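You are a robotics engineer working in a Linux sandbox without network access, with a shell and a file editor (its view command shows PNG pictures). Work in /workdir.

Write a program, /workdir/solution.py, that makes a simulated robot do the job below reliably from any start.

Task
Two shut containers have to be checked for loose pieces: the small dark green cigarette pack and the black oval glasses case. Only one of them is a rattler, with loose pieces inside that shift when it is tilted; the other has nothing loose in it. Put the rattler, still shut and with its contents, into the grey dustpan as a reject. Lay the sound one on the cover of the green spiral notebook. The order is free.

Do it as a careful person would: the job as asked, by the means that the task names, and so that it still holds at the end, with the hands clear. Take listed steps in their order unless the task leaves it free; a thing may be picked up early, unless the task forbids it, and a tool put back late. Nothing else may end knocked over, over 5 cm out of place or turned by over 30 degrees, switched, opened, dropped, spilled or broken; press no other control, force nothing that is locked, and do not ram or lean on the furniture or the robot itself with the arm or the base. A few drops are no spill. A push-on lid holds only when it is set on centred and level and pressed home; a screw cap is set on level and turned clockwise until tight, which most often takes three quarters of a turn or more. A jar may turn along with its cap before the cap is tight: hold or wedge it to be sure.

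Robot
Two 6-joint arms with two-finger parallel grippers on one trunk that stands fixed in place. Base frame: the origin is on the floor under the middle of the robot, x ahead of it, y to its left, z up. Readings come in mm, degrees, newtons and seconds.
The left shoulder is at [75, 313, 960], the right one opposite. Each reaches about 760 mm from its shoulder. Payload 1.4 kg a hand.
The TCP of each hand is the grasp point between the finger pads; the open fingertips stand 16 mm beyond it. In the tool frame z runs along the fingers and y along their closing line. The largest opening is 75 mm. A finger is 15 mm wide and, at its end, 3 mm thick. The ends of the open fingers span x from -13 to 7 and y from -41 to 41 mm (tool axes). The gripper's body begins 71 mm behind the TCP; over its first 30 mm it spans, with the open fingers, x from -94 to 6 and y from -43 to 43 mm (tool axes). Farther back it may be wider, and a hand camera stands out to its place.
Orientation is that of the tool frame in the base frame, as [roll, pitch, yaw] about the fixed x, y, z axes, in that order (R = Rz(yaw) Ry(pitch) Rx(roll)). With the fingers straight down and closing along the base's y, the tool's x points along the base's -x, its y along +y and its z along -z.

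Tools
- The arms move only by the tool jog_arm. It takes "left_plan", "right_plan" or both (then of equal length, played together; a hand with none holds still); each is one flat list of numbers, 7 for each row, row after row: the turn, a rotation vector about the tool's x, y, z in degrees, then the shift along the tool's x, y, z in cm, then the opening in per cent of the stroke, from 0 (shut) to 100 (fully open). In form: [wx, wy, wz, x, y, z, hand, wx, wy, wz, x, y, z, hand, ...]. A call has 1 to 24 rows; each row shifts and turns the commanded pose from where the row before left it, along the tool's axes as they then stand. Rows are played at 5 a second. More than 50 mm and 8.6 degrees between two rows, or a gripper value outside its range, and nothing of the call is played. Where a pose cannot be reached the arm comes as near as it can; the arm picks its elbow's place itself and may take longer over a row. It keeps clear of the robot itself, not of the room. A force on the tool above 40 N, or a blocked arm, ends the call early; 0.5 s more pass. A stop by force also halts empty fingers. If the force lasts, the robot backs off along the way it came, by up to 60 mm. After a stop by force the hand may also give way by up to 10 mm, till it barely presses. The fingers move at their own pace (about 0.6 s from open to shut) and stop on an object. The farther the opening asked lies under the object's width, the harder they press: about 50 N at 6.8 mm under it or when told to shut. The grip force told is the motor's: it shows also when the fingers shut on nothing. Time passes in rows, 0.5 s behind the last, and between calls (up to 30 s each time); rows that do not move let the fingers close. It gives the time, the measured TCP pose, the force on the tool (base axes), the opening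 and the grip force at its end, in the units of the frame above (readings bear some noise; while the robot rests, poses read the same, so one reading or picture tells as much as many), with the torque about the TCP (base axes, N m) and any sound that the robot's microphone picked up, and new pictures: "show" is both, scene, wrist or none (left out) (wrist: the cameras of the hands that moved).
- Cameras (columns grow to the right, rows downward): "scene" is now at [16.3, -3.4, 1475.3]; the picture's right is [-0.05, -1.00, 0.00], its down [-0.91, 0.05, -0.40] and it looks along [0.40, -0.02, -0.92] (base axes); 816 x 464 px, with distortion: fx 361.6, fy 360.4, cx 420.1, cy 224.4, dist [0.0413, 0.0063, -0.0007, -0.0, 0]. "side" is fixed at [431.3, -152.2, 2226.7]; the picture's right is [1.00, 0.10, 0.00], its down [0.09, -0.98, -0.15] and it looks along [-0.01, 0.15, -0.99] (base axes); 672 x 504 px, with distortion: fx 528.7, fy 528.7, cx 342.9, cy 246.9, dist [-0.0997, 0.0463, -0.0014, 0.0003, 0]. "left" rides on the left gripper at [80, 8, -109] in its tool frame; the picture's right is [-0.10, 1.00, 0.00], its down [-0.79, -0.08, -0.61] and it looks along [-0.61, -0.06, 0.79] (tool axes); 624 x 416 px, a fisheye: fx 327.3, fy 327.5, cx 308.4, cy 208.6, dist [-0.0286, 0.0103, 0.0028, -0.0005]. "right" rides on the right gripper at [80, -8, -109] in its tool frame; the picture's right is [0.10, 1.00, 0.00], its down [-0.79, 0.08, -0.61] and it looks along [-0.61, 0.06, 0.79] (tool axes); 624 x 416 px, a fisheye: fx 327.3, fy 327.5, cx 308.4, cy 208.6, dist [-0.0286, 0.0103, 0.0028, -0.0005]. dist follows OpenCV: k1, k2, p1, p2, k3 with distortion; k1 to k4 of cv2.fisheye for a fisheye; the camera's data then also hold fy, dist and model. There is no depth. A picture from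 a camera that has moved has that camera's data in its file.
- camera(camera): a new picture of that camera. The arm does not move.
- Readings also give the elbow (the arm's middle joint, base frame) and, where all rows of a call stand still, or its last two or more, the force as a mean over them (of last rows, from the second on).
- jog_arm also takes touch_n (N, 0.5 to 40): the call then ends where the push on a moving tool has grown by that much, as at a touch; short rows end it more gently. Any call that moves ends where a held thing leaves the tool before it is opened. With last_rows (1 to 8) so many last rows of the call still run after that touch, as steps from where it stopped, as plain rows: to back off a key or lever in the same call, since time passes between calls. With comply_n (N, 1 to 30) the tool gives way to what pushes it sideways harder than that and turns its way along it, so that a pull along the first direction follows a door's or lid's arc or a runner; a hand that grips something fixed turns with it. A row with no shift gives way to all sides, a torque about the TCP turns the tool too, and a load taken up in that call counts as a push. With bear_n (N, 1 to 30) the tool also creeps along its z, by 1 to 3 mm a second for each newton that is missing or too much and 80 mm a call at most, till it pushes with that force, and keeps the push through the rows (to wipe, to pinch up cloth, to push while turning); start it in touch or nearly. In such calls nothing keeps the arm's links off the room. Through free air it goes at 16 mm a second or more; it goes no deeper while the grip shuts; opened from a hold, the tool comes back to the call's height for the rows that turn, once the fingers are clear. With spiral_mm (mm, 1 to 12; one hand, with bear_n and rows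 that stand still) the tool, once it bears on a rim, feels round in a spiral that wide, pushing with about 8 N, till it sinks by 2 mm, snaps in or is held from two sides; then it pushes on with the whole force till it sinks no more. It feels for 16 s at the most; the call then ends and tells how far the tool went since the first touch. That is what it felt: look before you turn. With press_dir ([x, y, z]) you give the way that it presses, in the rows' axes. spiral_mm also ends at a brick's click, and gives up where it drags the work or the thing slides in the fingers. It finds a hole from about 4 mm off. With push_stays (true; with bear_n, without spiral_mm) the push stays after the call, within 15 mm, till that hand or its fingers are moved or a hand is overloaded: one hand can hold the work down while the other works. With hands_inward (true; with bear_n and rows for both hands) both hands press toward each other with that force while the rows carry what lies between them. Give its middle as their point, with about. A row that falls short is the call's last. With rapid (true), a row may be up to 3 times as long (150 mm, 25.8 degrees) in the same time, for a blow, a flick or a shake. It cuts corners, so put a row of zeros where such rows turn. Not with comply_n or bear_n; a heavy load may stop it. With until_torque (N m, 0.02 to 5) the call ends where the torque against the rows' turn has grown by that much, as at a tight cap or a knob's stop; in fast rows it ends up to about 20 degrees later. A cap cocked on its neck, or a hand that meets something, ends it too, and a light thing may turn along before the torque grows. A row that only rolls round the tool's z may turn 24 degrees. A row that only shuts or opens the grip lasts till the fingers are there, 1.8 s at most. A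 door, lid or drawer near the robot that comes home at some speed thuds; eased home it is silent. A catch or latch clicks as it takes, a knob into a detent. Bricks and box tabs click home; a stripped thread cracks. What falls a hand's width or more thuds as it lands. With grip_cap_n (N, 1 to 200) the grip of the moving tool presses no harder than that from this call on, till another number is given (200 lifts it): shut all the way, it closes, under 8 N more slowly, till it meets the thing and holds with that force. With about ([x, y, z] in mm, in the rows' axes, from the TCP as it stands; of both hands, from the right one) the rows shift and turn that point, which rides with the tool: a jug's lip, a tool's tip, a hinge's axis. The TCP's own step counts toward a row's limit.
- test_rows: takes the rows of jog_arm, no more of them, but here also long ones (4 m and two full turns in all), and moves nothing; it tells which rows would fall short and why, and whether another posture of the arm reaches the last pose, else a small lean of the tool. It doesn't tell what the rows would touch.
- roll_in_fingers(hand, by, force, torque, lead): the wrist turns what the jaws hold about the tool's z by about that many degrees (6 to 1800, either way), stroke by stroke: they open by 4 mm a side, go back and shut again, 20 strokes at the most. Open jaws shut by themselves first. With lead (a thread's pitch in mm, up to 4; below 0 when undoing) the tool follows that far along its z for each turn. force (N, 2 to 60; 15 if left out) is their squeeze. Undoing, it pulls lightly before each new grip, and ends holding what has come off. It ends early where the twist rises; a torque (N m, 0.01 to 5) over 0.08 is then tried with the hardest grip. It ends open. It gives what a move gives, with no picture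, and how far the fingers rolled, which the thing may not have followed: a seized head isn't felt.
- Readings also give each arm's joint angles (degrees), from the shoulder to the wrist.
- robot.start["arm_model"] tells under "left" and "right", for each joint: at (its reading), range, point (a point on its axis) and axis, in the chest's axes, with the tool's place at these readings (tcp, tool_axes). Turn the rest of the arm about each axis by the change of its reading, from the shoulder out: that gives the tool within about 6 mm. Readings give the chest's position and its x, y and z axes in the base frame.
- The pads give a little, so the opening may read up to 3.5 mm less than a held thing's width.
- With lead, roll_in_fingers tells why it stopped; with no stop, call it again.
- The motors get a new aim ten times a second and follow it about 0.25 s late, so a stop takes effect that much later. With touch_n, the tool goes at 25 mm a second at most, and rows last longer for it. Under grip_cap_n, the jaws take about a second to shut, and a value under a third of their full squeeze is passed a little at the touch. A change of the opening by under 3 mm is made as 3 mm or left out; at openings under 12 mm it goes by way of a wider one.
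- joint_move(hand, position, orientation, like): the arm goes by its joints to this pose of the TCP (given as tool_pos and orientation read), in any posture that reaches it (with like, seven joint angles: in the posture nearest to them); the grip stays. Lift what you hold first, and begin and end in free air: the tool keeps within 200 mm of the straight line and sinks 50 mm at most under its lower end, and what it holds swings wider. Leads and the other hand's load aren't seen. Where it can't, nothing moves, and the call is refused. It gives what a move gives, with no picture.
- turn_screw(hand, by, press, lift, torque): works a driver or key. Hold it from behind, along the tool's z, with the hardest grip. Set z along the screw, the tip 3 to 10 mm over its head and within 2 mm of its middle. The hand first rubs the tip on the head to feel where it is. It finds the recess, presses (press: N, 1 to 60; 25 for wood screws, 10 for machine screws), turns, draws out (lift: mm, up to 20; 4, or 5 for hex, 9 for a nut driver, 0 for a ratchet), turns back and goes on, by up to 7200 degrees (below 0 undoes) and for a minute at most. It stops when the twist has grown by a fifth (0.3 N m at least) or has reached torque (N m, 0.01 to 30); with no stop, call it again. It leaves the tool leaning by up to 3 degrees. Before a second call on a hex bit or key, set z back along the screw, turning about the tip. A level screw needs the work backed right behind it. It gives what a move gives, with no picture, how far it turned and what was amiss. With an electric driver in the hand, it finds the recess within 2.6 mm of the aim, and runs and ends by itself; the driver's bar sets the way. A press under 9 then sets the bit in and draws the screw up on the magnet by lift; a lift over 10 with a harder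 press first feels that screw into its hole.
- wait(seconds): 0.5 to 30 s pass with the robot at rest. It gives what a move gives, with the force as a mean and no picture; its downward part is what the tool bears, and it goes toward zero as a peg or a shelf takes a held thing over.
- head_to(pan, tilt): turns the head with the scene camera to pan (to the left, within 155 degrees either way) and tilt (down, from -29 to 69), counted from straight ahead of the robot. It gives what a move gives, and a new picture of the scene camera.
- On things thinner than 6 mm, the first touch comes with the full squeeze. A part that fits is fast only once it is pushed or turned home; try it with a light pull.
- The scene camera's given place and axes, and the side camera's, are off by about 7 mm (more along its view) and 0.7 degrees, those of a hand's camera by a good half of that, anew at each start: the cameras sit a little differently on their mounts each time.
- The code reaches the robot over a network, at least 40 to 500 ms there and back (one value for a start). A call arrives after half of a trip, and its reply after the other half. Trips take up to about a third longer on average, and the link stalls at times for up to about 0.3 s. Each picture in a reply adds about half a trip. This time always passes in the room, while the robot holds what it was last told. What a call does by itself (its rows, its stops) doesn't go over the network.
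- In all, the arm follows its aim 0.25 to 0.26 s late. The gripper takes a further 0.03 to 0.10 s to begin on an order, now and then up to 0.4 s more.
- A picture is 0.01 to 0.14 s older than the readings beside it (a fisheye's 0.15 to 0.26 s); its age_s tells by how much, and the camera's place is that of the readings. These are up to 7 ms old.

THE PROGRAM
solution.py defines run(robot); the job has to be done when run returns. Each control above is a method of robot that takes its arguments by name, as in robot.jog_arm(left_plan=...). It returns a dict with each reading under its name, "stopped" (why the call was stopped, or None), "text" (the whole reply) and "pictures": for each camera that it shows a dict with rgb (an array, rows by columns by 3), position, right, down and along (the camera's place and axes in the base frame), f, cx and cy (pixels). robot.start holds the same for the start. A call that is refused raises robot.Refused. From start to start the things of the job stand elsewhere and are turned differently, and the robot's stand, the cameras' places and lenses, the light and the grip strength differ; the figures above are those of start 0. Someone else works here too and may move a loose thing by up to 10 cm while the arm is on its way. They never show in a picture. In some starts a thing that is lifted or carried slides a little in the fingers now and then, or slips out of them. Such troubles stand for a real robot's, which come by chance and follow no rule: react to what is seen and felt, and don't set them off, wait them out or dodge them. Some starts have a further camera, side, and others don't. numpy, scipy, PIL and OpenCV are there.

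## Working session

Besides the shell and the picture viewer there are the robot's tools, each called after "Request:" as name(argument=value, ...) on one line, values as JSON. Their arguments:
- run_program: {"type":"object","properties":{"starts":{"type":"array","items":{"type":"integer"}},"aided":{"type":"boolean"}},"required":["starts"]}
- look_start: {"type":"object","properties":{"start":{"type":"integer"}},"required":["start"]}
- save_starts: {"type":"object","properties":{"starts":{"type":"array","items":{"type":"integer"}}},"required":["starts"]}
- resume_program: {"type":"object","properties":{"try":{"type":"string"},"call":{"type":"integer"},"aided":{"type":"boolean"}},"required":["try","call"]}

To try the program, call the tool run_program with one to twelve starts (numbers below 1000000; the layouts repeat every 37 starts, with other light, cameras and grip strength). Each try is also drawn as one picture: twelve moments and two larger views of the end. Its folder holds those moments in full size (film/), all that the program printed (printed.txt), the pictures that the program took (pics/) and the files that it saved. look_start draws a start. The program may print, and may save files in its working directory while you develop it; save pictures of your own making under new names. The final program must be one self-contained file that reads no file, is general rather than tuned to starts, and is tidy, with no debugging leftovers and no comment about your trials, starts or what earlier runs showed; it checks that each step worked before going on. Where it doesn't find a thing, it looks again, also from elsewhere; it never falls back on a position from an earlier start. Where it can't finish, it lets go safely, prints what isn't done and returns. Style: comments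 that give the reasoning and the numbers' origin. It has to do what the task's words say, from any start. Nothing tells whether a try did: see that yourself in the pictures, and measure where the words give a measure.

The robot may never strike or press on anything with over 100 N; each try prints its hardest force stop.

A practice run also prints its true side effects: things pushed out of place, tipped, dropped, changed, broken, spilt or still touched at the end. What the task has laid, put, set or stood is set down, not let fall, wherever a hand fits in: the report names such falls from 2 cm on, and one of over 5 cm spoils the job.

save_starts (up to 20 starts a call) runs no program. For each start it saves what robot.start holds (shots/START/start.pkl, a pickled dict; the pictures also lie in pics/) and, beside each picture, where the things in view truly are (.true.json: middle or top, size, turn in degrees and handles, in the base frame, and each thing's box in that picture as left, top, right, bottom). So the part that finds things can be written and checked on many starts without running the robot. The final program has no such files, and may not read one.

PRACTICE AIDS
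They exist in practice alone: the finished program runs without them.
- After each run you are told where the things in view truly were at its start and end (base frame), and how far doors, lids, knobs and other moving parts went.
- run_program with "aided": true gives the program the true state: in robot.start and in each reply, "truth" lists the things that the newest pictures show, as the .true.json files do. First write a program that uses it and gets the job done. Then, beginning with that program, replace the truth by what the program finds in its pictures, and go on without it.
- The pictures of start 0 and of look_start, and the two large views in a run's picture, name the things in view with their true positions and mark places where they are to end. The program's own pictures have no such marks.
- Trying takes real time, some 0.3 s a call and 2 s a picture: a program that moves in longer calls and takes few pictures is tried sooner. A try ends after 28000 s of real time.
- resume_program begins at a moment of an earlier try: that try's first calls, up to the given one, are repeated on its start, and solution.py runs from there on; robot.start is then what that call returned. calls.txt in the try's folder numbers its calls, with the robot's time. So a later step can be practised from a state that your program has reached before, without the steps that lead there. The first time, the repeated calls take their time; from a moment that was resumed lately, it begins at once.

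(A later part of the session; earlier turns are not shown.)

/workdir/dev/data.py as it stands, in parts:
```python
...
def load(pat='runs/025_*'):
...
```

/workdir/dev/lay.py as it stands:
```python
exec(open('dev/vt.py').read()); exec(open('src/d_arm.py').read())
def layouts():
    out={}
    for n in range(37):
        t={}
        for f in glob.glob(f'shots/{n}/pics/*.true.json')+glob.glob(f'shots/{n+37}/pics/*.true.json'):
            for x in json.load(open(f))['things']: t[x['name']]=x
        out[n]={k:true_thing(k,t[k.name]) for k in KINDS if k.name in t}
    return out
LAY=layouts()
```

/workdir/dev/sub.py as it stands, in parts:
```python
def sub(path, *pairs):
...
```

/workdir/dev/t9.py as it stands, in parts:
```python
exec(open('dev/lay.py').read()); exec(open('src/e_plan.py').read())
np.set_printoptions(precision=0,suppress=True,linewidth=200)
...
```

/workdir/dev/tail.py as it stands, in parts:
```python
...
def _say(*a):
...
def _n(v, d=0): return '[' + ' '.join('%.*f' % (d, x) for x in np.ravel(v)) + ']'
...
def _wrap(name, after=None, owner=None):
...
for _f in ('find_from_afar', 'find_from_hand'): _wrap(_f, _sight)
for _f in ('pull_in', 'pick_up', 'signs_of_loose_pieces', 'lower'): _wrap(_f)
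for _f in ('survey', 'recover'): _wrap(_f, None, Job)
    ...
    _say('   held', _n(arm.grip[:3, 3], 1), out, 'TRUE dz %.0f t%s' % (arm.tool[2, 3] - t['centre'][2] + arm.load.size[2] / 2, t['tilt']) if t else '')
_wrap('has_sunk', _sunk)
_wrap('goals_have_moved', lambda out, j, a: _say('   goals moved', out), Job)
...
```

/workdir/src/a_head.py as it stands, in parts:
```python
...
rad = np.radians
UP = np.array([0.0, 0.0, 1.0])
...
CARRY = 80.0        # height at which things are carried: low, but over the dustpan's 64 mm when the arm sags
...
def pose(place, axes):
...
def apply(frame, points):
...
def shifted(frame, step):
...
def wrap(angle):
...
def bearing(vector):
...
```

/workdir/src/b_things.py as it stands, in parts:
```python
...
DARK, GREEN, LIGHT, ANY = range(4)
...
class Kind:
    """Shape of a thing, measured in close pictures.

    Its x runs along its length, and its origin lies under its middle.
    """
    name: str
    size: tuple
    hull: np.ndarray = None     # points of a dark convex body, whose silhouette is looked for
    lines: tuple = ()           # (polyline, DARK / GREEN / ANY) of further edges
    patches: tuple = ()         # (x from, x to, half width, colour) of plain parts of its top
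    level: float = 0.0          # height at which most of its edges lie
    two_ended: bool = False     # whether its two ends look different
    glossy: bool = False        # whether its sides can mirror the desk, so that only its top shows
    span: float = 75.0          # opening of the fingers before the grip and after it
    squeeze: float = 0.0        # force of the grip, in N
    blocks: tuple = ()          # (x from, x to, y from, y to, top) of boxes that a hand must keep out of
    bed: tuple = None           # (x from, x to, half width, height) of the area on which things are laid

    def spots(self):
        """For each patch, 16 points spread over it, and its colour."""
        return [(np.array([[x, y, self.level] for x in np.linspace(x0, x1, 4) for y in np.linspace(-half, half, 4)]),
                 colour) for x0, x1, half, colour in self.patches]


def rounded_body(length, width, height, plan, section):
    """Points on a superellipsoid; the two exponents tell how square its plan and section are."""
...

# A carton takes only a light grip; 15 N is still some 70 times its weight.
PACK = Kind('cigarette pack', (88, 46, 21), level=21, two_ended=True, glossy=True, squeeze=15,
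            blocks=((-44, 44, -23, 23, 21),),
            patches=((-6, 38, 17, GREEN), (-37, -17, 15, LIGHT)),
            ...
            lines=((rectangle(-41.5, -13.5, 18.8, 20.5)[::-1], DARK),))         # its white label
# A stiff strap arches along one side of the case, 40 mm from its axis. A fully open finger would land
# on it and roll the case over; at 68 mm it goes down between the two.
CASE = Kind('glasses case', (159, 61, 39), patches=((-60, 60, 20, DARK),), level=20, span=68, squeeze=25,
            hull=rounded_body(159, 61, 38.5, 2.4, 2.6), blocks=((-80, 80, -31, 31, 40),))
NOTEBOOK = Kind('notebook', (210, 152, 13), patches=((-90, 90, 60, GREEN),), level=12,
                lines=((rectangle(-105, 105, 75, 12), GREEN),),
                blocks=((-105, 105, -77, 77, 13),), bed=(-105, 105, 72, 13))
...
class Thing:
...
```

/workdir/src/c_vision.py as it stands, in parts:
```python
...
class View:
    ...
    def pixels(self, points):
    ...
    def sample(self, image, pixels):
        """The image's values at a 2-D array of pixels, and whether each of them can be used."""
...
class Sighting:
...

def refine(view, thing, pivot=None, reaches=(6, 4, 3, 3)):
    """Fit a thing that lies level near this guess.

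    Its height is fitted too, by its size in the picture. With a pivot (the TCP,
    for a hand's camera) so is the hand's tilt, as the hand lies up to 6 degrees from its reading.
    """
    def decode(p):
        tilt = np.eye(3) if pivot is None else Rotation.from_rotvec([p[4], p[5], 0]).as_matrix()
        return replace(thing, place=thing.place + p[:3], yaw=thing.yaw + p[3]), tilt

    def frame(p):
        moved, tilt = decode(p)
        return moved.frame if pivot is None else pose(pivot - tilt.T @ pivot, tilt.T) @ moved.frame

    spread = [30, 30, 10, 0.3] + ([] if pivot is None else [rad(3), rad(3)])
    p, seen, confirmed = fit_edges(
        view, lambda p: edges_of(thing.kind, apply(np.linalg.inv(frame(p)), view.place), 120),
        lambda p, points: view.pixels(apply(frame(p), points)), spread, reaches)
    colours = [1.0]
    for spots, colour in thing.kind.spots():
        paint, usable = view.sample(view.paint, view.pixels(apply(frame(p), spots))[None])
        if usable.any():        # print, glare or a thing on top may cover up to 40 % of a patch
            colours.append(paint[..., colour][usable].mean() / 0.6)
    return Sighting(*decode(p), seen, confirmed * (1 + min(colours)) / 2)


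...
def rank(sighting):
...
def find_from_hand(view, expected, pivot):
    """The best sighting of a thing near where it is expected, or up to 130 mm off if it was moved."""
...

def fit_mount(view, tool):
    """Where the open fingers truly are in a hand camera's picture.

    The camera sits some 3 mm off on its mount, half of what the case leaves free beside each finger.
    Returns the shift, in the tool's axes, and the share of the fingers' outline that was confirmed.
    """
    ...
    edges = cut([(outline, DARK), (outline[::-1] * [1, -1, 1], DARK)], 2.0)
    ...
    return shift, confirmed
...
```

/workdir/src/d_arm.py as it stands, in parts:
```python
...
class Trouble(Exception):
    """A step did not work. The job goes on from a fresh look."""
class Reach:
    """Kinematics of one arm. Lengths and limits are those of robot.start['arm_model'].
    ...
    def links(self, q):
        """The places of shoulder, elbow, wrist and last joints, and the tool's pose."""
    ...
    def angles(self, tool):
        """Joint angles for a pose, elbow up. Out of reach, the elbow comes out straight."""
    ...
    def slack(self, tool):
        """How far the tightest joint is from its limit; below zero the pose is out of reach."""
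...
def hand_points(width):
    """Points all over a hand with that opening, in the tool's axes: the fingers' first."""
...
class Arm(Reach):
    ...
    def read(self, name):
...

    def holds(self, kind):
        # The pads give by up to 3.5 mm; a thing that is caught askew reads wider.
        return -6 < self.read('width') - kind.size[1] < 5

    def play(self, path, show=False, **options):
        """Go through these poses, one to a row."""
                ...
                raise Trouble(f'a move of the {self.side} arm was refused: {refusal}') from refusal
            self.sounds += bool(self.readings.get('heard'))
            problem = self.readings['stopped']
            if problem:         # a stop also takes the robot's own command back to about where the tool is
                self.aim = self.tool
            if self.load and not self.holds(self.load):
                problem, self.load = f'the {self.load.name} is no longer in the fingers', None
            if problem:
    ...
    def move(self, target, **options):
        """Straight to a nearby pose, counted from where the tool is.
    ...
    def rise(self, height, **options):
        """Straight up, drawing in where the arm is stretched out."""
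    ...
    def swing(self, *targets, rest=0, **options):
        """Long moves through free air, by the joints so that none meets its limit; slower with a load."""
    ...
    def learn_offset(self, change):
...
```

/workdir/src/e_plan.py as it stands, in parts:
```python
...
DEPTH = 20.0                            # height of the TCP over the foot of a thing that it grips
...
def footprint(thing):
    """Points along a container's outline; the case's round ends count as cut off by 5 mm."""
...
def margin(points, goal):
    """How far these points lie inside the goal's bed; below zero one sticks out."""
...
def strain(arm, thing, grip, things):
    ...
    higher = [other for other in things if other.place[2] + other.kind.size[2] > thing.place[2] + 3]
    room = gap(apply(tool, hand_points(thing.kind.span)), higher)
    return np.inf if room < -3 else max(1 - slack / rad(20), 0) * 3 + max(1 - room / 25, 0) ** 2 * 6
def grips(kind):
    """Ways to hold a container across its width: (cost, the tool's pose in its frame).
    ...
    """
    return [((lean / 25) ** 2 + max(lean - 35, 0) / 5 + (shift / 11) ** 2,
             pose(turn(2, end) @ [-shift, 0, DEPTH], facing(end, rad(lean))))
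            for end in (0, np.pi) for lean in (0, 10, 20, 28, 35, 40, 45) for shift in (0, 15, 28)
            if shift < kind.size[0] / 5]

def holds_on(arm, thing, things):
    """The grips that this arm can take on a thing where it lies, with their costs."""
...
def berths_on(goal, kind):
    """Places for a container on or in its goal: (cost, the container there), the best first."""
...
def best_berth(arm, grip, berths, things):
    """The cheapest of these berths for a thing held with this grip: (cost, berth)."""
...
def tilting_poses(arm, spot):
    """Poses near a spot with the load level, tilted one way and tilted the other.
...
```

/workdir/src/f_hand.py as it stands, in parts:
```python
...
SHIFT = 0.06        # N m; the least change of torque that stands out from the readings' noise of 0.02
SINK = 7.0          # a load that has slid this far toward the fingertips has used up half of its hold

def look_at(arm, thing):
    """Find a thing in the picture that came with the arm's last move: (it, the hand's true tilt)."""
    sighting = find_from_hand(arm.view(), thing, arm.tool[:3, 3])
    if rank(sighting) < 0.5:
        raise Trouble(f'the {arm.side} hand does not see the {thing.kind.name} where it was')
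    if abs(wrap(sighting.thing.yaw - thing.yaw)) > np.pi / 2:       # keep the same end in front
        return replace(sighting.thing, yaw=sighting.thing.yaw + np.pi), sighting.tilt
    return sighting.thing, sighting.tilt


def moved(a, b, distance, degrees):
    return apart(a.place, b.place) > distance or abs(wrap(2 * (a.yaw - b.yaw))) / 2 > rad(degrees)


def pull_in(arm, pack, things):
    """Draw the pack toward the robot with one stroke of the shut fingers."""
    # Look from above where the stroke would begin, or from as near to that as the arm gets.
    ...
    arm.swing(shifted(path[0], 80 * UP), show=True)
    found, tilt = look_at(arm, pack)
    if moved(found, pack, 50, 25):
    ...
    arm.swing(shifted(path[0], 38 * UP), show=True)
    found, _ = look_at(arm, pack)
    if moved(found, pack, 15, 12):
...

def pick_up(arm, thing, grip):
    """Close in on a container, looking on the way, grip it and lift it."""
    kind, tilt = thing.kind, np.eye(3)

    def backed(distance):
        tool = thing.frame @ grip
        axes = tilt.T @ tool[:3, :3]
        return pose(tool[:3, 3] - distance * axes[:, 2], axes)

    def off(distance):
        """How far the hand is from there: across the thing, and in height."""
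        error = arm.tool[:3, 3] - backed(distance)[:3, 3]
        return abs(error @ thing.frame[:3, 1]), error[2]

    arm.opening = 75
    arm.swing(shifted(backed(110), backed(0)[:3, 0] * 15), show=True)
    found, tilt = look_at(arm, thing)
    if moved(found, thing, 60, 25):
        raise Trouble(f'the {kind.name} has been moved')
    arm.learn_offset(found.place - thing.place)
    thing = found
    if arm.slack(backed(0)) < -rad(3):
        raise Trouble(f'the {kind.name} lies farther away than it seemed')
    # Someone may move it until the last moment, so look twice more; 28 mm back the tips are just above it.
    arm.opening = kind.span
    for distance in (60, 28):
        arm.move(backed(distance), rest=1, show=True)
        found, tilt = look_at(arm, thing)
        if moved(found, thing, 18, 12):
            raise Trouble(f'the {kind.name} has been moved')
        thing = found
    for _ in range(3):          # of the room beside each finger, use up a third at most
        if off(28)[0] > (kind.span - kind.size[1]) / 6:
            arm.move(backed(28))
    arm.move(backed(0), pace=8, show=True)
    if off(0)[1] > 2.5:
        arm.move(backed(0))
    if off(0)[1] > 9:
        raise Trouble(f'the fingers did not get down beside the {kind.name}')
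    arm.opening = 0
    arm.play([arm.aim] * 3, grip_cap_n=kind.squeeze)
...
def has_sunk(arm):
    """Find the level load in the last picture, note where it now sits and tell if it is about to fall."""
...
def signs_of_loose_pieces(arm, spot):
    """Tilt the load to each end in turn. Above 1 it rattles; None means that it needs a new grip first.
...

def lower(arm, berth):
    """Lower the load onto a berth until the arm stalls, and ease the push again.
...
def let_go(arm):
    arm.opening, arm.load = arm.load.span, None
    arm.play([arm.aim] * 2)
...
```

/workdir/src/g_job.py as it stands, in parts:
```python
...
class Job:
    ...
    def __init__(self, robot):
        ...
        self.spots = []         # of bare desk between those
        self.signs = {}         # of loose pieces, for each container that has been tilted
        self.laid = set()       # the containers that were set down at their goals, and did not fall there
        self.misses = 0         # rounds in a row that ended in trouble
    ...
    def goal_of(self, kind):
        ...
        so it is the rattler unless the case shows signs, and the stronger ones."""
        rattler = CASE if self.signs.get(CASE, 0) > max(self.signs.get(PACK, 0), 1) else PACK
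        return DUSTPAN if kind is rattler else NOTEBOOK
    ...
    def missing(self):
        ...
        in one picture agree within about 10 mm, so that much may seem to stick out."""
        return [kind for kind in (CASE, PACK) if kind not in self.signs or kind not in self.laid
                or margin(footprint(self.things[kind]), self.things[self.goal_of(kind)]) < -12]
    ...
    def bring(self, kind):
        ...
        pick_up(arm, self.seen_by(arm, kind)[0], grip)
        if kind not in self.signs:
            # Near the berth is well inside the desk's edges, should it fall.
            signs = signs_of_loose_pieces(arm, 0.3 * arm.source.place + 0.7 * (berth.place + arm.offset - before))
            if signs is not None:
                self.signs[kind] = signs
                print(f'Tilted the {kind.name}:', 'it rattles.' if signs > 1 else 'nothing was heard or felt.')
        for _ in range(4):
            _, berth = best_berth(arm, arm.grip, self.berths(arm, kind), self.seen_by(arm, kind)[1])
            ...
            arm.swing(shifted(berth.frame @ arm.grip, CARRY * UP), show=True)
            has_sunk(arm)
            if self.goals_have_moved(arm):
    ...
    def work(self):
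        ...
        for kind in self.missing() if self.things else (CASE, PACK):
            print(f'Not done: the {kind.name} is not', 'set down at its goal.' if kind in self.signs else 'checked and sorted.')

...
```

View /workdir/dev/m1.png

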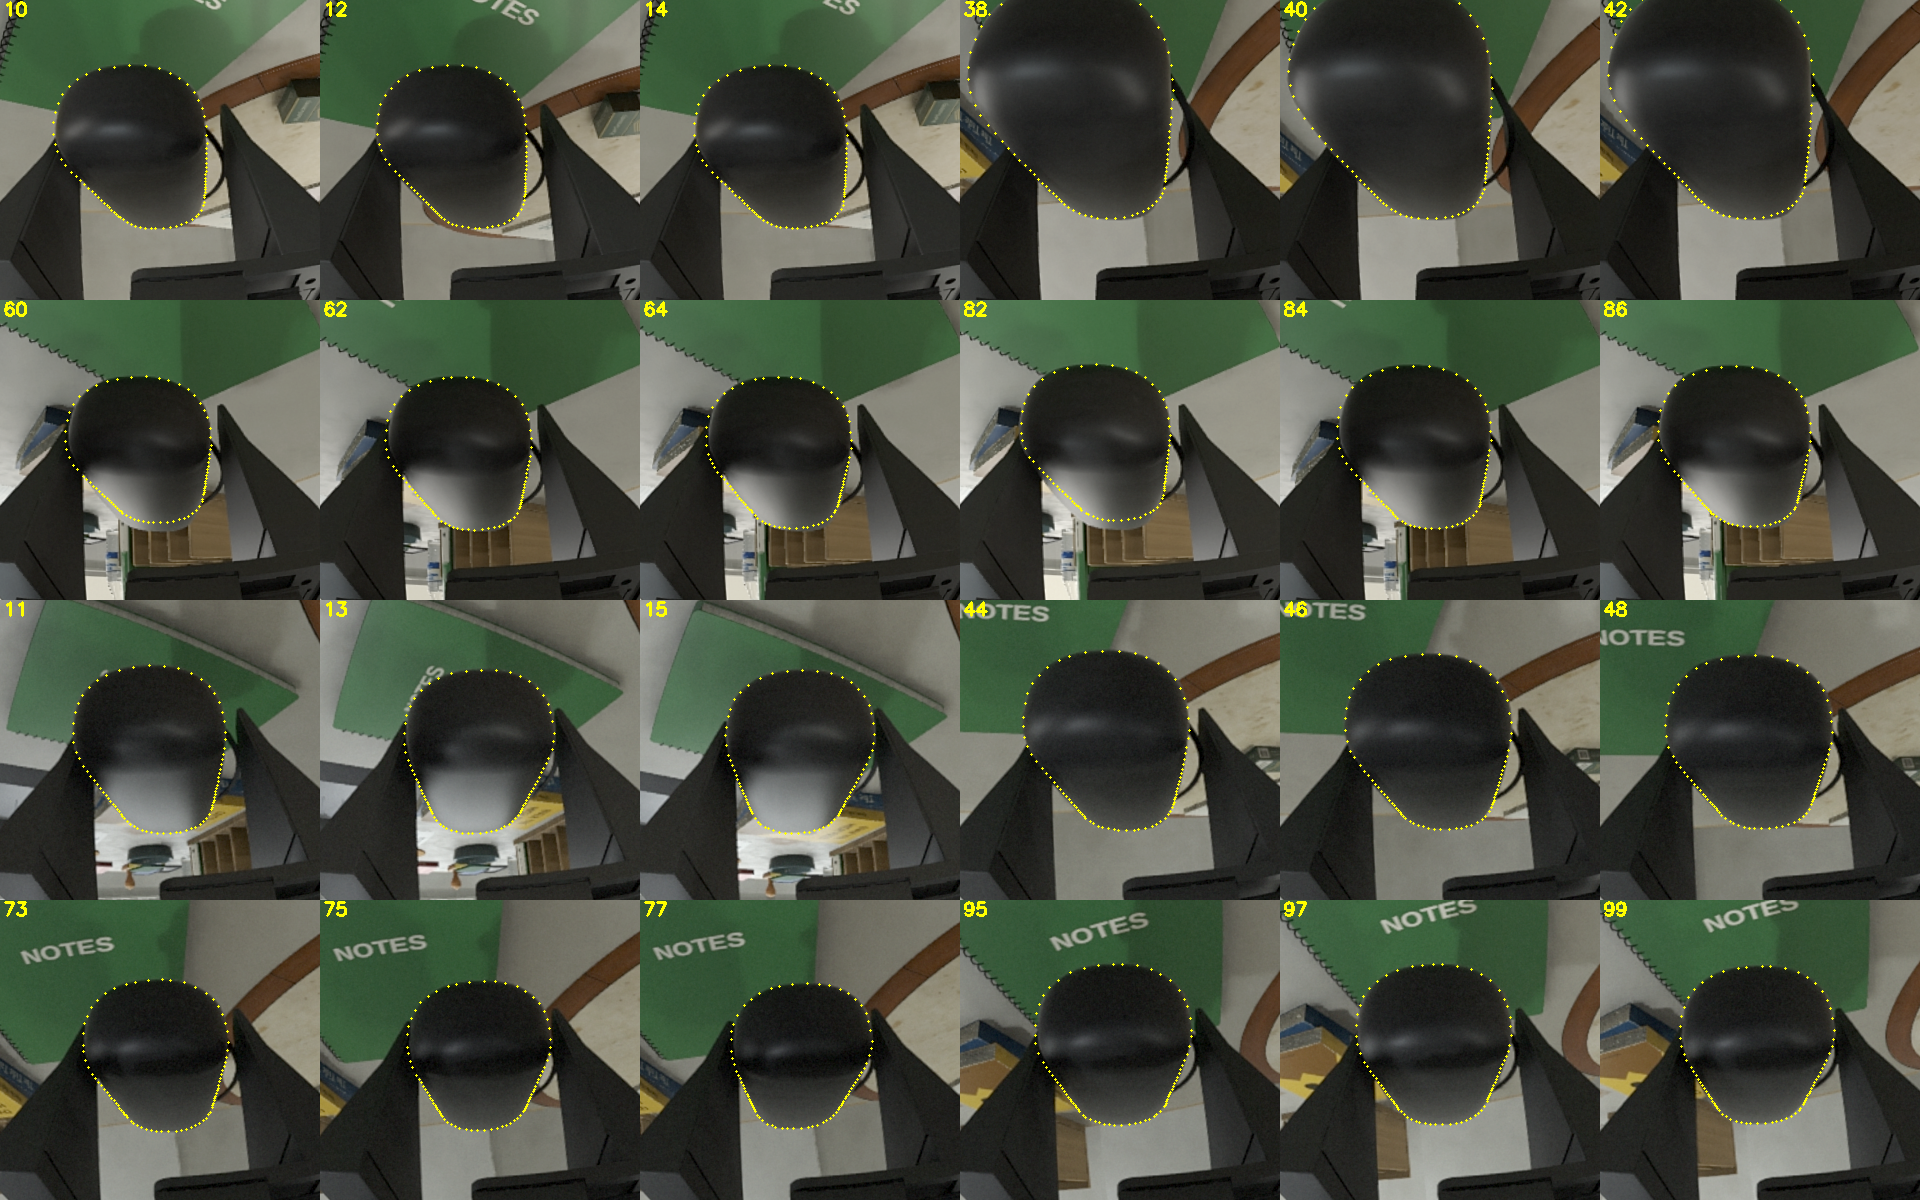

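```bash
cd /workdir; cat dev/sub.py; cat > /tmp/ed.py <<'E'
import sys; sys.path.insert(0,'dev')
from sub import sub
sub('src/b_things.py',
('''    span: float = 75.0          # opening of the fingers before the grip and after it
    squeeze: float = 0.0        # force of the grip, in N
''','''    shifts: tuple = ()          # how far from its middle it can be gripped, the best first
    widths: tuple = ()          # the least and the most that the fingers read in a square grip
    squeeze: float = 0.0        # force of the grip, in N
'''),
('''# A carton takes only a light grip; 15 N is still some 70 times its weight.
PACK = Kind('cigarette pack', (88, 46, 21), level=21, two_ended=True, glossy=True, squeeze=15,
            blocks=((-44, 44, -23, 23, 21),),''','''def strap_reach(x):
    """How far from the case's axis its stiff strap stands out; it arches along one side, at half height."""
    return 42 - 0.0046 * x ** 2


# A carton takes only a light grip; 15 N is still some 70 times its weight.
PACK = Kind('cigarette pack', (88, 46, 21), level=21, two_ended=True, glossy=True,
            shifts=(0, 15), widths=(40, 51), squeeze=15, blocks=((-44, 44, -23, 23, 21),),'''),
('''# A stiff strap arches along one side of the case, 40 mm from its axis. A fully open finger would land
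# on it and roll the case over; at 68 mm it goes down between the two.
CASE = Kind('glasses case', (159, 61, 39), patches=((-60, 60, 20, DARK),), level=20, span=68, squeeze=25,
            hull=rounded_body(159, 61, 38.5, 2.4, 2.6), blocks=((-80, 80, -31, 31, 40),))''',
'''# A finger between the case and its strap would wedge there, so the grip goes round both. At the middle
# the two nearly fill the open fingers, and beyond 45 mm the case's end tapers.
CASE = Kind('glasses case', (159, 61, 39), patches=((-60, 60, 20, DARK),), level=20,
            shifts=(34, 42), widths=(61.5, 73.5), squeeze=25,
            hull=rounded_body(159, 61, 38.5, 2.4, 2.6), blocks=((-80, 80, -31, 31, 40),))'''))
sub('src/c_vision.py',
('''def refine(view, thing, pivot=None, reaches=(6, 4, 3, 3)):
    """Fit a thing that lies level near this guess.

    Its height is fitted too, by its size in the picture. With a pivot (the TCP,
    for a hand's camera) so is the hand's tilt, as the hand lies up to 6 degrees from its reading.
    """''','''def as_shown(thing, tilt, pivot):
    """The pose in which a thing shows to a camera that is tilted about a pivot without knowing it."""
    return pose(pivot - tilt.T @ pivot, tilt.T) @ thing.frame


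def refine(view, thing, pivot=None, reaches=(6, 4, 3, 3)):
    """Fit a thing that lies level near this guess.

    Its height is fitted too, by its size in the picture. With a pivot (the TCP, for a hand's camera)
    so is the hand's tilt, as the hand lies up to 6 degrees from its reading.
    """'''),
('''        moved, tilt = decode(p)
        return moved.frame if pivot is None else pose(pivot - tilt.T @ pivot, tilt.T) @ moved.frame
''','''        return as_shown(*decode(p), view.place if pivot is None else pivot)
'''),
('''def fit_mount(view, tool):''','''def strap_side(view, frame):
    """Above zero if the case's strap, a dark line 2 mm wide, shows on its +y side; below zero if on the other."""
    x, across = np.meshgrid(np.linspace(-32, 32, 17), np.arange(-8.0, 7.0), indexing='ij')
    strengths = []
    for side in (1, -1):
        points = np.stack([x, side * (strap_reach(x) + across), np.full_like(x, CASE.level)], axis=-1)
        dark, usable = view.sample(view.features[..., DARK], view.pixels(apply(frame, points)))
        line = (dark[:, 2:-2] - np.maximum(dark[:, :-4], dark[:, 4:])) * (usable[:, :-4] & usable[:, 4:])
        strengths.append(np.clip(line, 0, None).max(axis=1).mean())
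    return strengths[0] - strengths[1]


def fit_mount(view, tool):'''))
sub('src/d_arm.py',
('''    def holds(self, kind):
        # The pads give by up to 3.5 mm; a thing that is caught askew reads wider.
        return -6 < self.read('width') - kind.size[1] < 5

''',''),
("""            self.sounds += bool(self.readings.get('heard'))
""","""            heard = self.readings.get('heard')
            self.sounds += bool(heard) and 'thud' not in str(heard)     # a thud is something that fell
"""),
('''            if self.load and not self.holds(self.load):
''','''            # Empty fingers are either shut, or still on their way and then without force.
            if self.load and (self.read('width') < 12 or self.read('grasp_force') < self.load.squeeze / 4):
'''))
sub('src/e_plan.py',
("hand_points(thing.kind.span)","hand_points(75)"),
('''(shift / 11) ** 2,''','''((shift - kind.shifts[0]) / 11) ** 2,'''),
('''for shift in (0, 15, 28)
            if shift < kind.size[0] / 5]''','''for shift in kind.shifts]'''))
s=open('src/f_hand.py').read()
a=s.index('def look_at'); b=s.index('def moved')
s=s[:a]+'''def look_at(arm, thing):
    """Find a thing in the picture that came with the arm's last move.

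    Returns it, the hand's true tilt and, for the case, the side of its strap.
    """
    view, pivot = arm.view(), arm.tool[:3, 3]
    sighting = find_from_hand(view, thing, pivot)
    if rank(sighting) < 0.5:
        raise Trouble(f'the {arm.side} hand does not see the {thing.kind.name} where it was')
    found = sighting.thing
    if abs(wrap(found.yaw - thing.yaw)) > np.pi / 2:        # keep the same end in front
        found = replace(found, yaw=found.yaw + np.pi)
    return found, sighting.tilt, strap_side(view, as_shown(found, sighting.tilt, pivot)) if thing.kind is CASE else 0


'''+s[b:]
s=s.replace("    found, tilt = look_at(arm, pack)","    found, tilt, _ = look_at(arm, pack)").replace("    found, _ = look_at(arm, pack)","    found = look_at(arm, pack)[0]")
a=s.index('def pick_up'); b=s.index('def lower')
s=s[:a]+'''def pick_up(arm, thing, grip):
    """Close in on a container, looking on the way, grip it and lift it."""
    kind, tilt, strap = thing.kind, np.eye(3), 0
    # A finger covers 15 mm to each side of the TCP; that is where it meets the strap.
    bulge = strap_reach(abs(grip[0, 3]) - 15) - kind.size[1] / 2 if kind is CASE else 0

    def backed(distance):
        """The grip's pose, drawn back along the fingers. It is 1 mm off centre, away from the round side
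        of the case: a finger glides down that side, but would catch on the strap."""
        tool = thing.frame @ shifted(grip, [0, np.sign(strap) * (bulge / 2 + 1), 0])
        axes = tilt.T @ tool[:3, :3]
        return pose(tool[:3, 3] - distance * axes[:, 2], axes)

    def off(distance):
        """How far the hand is from there: across the thing, and in height."""
        error = arm.tool[:3, 3] - backed(distance)[:3, 3]
        return abs(error @ thing.frame[:3, 1]), error[2]

    arm.opening = 75
    arm.swing(shifted(backed(110), backed(0)[:3, 0] * 15), show=True)
    found, tilt, strap = look_at(arm, thing)
    if moved(found, thing, 60, 25):
        raise Trouble(f'the {kind.name} has been moved')
    arm.learn_offset(found.place - thing.place)
    thing = found
    if arm.slack(backed(0)) < -rad(3):
        raise Trouble(f'the {kind.name} lies farther away than it seemed')
    # Someone may move it until the last moment, so look twice more; 28 mm back the tips are just above it.
    for distance in (60, 28):
        arm.move(backed(distance), rest=1, show=True)
        found, tilt, side = look_at(arm, thing)
        if moved(found, thing, 18, 12):
            raise Trouble(f'the {kind.name} has been moved')
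        thing, strap = found, strap + side
    for _ in range(3):          # the less room the fingers have, the better they are centred
        if off(28)[0] > 1 + (75 - kind.size[1] - bulge) / 8:
            arm.move(backed(28))
    arm.move(backed(0), pace=8)
    if off(0)[1] > 2.5:
        arm.move(backed(0))
    if off(0)[1] > 9:
        raise Trouble(f'the fingers did not get down beside the {kind.name}')
    arm.opening = 0
    arm.play([arm.aim] * 3, grip_cap_n=kind.squeeze)
    if not kind.widths[0] < arm.read('width') < kind.widths[1]:
        raise Trouble(f'the fingers did not get a square hold on the {kind.name}')
    arm.load, arm.grip, arm.source = kind, np.linalg.inv(thing.frame) @ arm.tool, thing
    arm.rise(CARRY + 15, pace=25)


def has_slid(arm):
    """Find the level load in the last picture, note where it now sits and tell if it needs a new grip."""
    view, tool = arm.view(), arm.tool
    frame = tool @ np.linalg.inv(arm.grip)
    guesses = [Thing(arm.load, apply(frame, step), bearing(frame[:3, 0]))
               for step in ([0, 0, 0], [0, 0, -8], [10, 0, -3], [-10, 0, -3])]
    sighting = max((refine(view, guess, tool[:3, 3], (12, 8, 5, 3, 3)) for guess in guesses), key=rank)
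    if rank(sighting) > 0.45:
        arm.grip = pose(apply(np.linalg.inv(sighting.thing.frame), tool[:3, 3]), arm.grip[:3, :3])
    return arm.grip[2, 3] > DEPTH + 2 + SINK or abs(arm.grip[0, 3]) > arm.load.size[0] / 3


class Check:
    """What tilting has shown of one container; it is kept over several grips.

    Loose pieces may be heard. They also stay at the end that was down last, which shows in the
    torque about the fingers' closing line once the container is level again.
    """

    def __init__(self):
        self.shifts = []        # that torque's change, for each time that both ends were down
        self.sounds = 0

    @property
    def signs(self):
        """Above 1 the container rattles. A single sound may come from elsewhere."""
        return max(abs(np.mean(self.shifts or [0])) / SHIFT, self.sounds / 1.5)

    @property
    def done(self):
        """A quiet container needs one round, and one that shows any sign gets five."""
        return len(self.shifts) >= (1 if self.signs < 0.5 else 5)

    def tilt(self, arm, spot):
        """Tilt the load to each end in turn, until the check is done or the load needs a new grip."""
        level, *ends = tilting_poses(arm, spot)
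        # Friction adds 0.03 N m against each joint's last motion, so they all come to rest from the same side.
        beside = arm.links(arm.angles(level) + rad([3, -5, 4, 4, 4, 4]))[1]
        arm.swing(level, show=True)
        while not self.done:
            arm.sounds, torques = 0, []
            for end in ends:
                if has_slid(arm):
                    return
                arm.swing(end, beside, level, rest=1, show=True)
                torques.append(np.dot(arm.read('moment'), arm.tool[:3, 1]))
            self.shifts.append(torques[0] - torques[1])
            self.sounds += arm.sounds
        print(f'Tilted the {arm.load.name}:', 'it rattles.' if self.signs > 1 else 'nothing was heard or felt.')


'''+s[b:]
s=s.replace("arm.opening, arm.load = arm.load.span, None","arm.opening, arm.load = 75, None")
open('src/f_hand.py','w').write(s)
sub('src/g_job.py',
("        self.signs = {}         # of loose pieces, for each container that has been tilted\n","        self.checks = {CASE: Check(), PACK: Check()}\n"),
("self.signs.get(CASE, 0) > max(self.signs.get(PACK, 0), 1)","self.checks[CASE].signs > max(self.checks[PACK].signs, 1)"),
("if kind not in self.signs or kind not in self.laid","if not self.checks[kind].done or kind not in self.laid"),
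('''        if kind not in self.signs:
            # Near the berth is well inside the desk's edges, should it fall.
            signs = signs_of_loose_pieces(arm, 0.3 * arm.source.place + 0.7 * (berth.place + arm.offset - before))
            if signs is not None:
                self.signs[kind] = signs
                print(f'Tilted the {kind.name}:', 'it rattles.' if signs > 1 else 'nothing was heard or felt.')
''','''        if not self.checks[kind].done:      # near the berth is well inside the desk's edges, should it fall
            self.checks[kind].tilt(arm, 0.3 * arm.source.place + 0.7 * (berth.place + arm.offset - before))
'''),
("has_sunk(arm)","has_slid(arm)"),
("if kind in self.signs else","if self.checks[kind].done else"))
sub('dev/tail.py',
("('pull_in', 'pick_up', 'signs_of_loose_pieces', 'lower')","('pull_in', 'pick_up', 'lower')"),
("_wrap('has_sunk', _sunk)","_wrap('has_slid', _sunk)\n_wrap('strap_side', lambda out, *a: _say('   strap %.2f' % out))\n_wrap('tilt', lambda out, c, *a: _say('   check', _n(c.shifts, 3), c.sounds, c.done), Check)"))
E
python /tmp/ed.py && dev/build.sh dev/tail.py && grep -n "span\|holds(" src/*.py; cat dev/t9.py | head -40
```

```text
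def sub(path, *pairs):
    s=open(path).read()
    for a,b in pairs:
        assert s.count(a)==1,(path,a,s.count(a))
        s=s.replace(a,b)
    open(path,'w').write(s)
exec(open('dev/lay.py').read()); exec(open('src/e_plan.py').read())
np.set_printoptions(precision=0,suppress=True,linewidth=200)
L,R=Reach('left'),Reach('right')
def gd(g): return 'lean%.0f s%.0f'%(np.degrees(np.arccos(-g[2,2])),np.hypot(g[0,3],g[1,3]))
for n,t in LAY.items():
    t0=time.time(); out=[]
    oth=lambda *k:[v for kk,v in t.items() if kk not in k]
    B=berths_on(t[NOTEBOOK],CASE); best=(np.inf,)
    for c,g in holds_on(L,t[CASE],oth(CASE)):
        c2,b=best_berth(L,g,B,oth(CASE,NOTEBOOK))
        if c+c2<best[0]: best=(c+c2,g,b)
    out.append('case c%.1f %s m%.0f'%(best[0],gd(best[1]),margin(best[2],t[NOTEBOOK])))
    L.grip,L.load=best[1],CASE; L.aim=shifted(t[CASE].frame@best[1],80*UP)
    try:
        p=tilting_poses(L,.4*t[CASE].place+.6*best[2].place)
        out+=[str(x[:3,3])+str(np.degrees(L.angles(x))) for x in p]
    except Trouble as e: out.append(str(e))
    if n%3==0: print(n,' | '.join(out),'%.1fs'%(time.time()-t0))
```

```bash
cd /workdir; cat > dev/t9.py <<'E'
exec(open('dev/lay.py').read()); exec(open('src/e_plan.py').read())
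np.set_printoptions(precision=0,suppress=True,linewidth=200)
L,R=Reach('left'),Reach('right')
def gd(g): return 'lean%.0f s%.0f'%(np.degrees(np.arccos(-g[2,2])),np.hypot(g[0,3],g[1,3]))
for n,t in LAY.items():
    t0=time.time(); out=[]
    oth=lambda *k:[v for kk,v in t.items() if kk not in k]
    B=berths_on(t[NOTEBOOK],CASE); best=(np.inf,)
    for c,g in holds_on(L,t[CASE],oth(CASE)):
        c2,b=best_berth(L,g,B,oth(CASE))
        if c+c2<best[0]: best=(c+c2,g,b)
    out.append('c%.1f %s m%.0f'%(best[0],gd(best[1]),margin(footprint(best[2]),t[NOTEBOOK])))
    L.grip,L.load=best[1],CASE; L.aim=shifted(t[CASE].frame@best[1],80*UP)
    try: p=tilting_poses(L,.3*t[CASE].place+.7*best[2].place); out.append(str(np.array([x[2,3] for x in p])))
    except Exception as e: out.append(str(e))
    print(n,' '.join(out),end=' | ' if n%2==0 else '\n')
E
python dev/t9.py
```

```text
0 c15.5 lean35 s34 m-3 [848. 930. 937.] | 1 c4.0 lean35 s34 m30 [848. 930. 937.]
2 c3.3 lean20 s34 m30 [848. 930. 907.] | 3 c2.5 lean20 s34 m30 [848. 930. 907.]
4 c2.0 lean10 s34 m30 [848. 930. 885.] | 5 c2.0 lean10 s34 m30 [848. 930. 885.]
6 c3.9 lean28 s34 m30 [848. 930. 922.] | 7 c4.3 lean20 s34 m30 [848. 930. 907.]
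8 c2.0 lean10 s34 m30 [848. 930. 885.] | 9 c1.8 lean0 s34 m30 [848. 930. 871.]
10 c2.5 lean20 s34 m30 [848. 930. 907.] | 11 c1.8 lean0 s34 m30 [848. 930. 871.]
12 c2.0 lean10 s34 m30 [848. 930. 885.] | 13 c2.0 lean10 s34 m30 [848. 930. 885.]
14 c3.1 lean28 s34 m30 [848. 930. 922.] | 15 c3.1 lean28 s34 m30 [848. 930. 922.]
16 c3.2 lean20 s34 m30 [848. 930. 907.] | 17 c1.8 lean0 s34 m30 [848. 930. 871.]
18 c4.5 lean35 s34 m30 [848. 930. 937.] | 19 c2.5 lean20 s34 m30 [848. 930. 907.]
20 c2.5 lean20 s34 m30 [848. 930. 907.] | 21 c3.1 lean28 s34 m30 [848. 930. 922.]
22 c3.8 lean35 s34 m30 [848. 930. 937.] | 23 c2.5 lean20 s34 m30 [848. 930. 907.]
24 c1.8 lean0 s34 m30 [848. 930. 871.] | 25 c1.8 lean0 s34 m30 [848. 930. 871.]
26 c1.8 lean0 s34 m30 [848. 930. 871.] | 27 c2.0 lean10 s34 m30 [848. 930. 885.]
28 c1.8 lean0 s34 m30 [848. 930. 871.] | 29 c5.1 lean35 s42 m30 [848. 937. 937.]
30 c2.1 lean10 s34 m30 [848. 930. 885.] | 31 c1.8 lean0 s34 m30 [848. 930. 871.]
32 c1.8 lean0 s34 m30 [848. 930. 871.] | 33 c2.5 lean20 s34 m30 [848. 930. 907.]
34 c2.0 lean10 s34 m30 [848. 930. 885.] | 35 c5.1 lean35 s34 m30 [848. 930. 937.]
36 c2.0 lean10 s34 m30 [848. 930. 885.] | 
```

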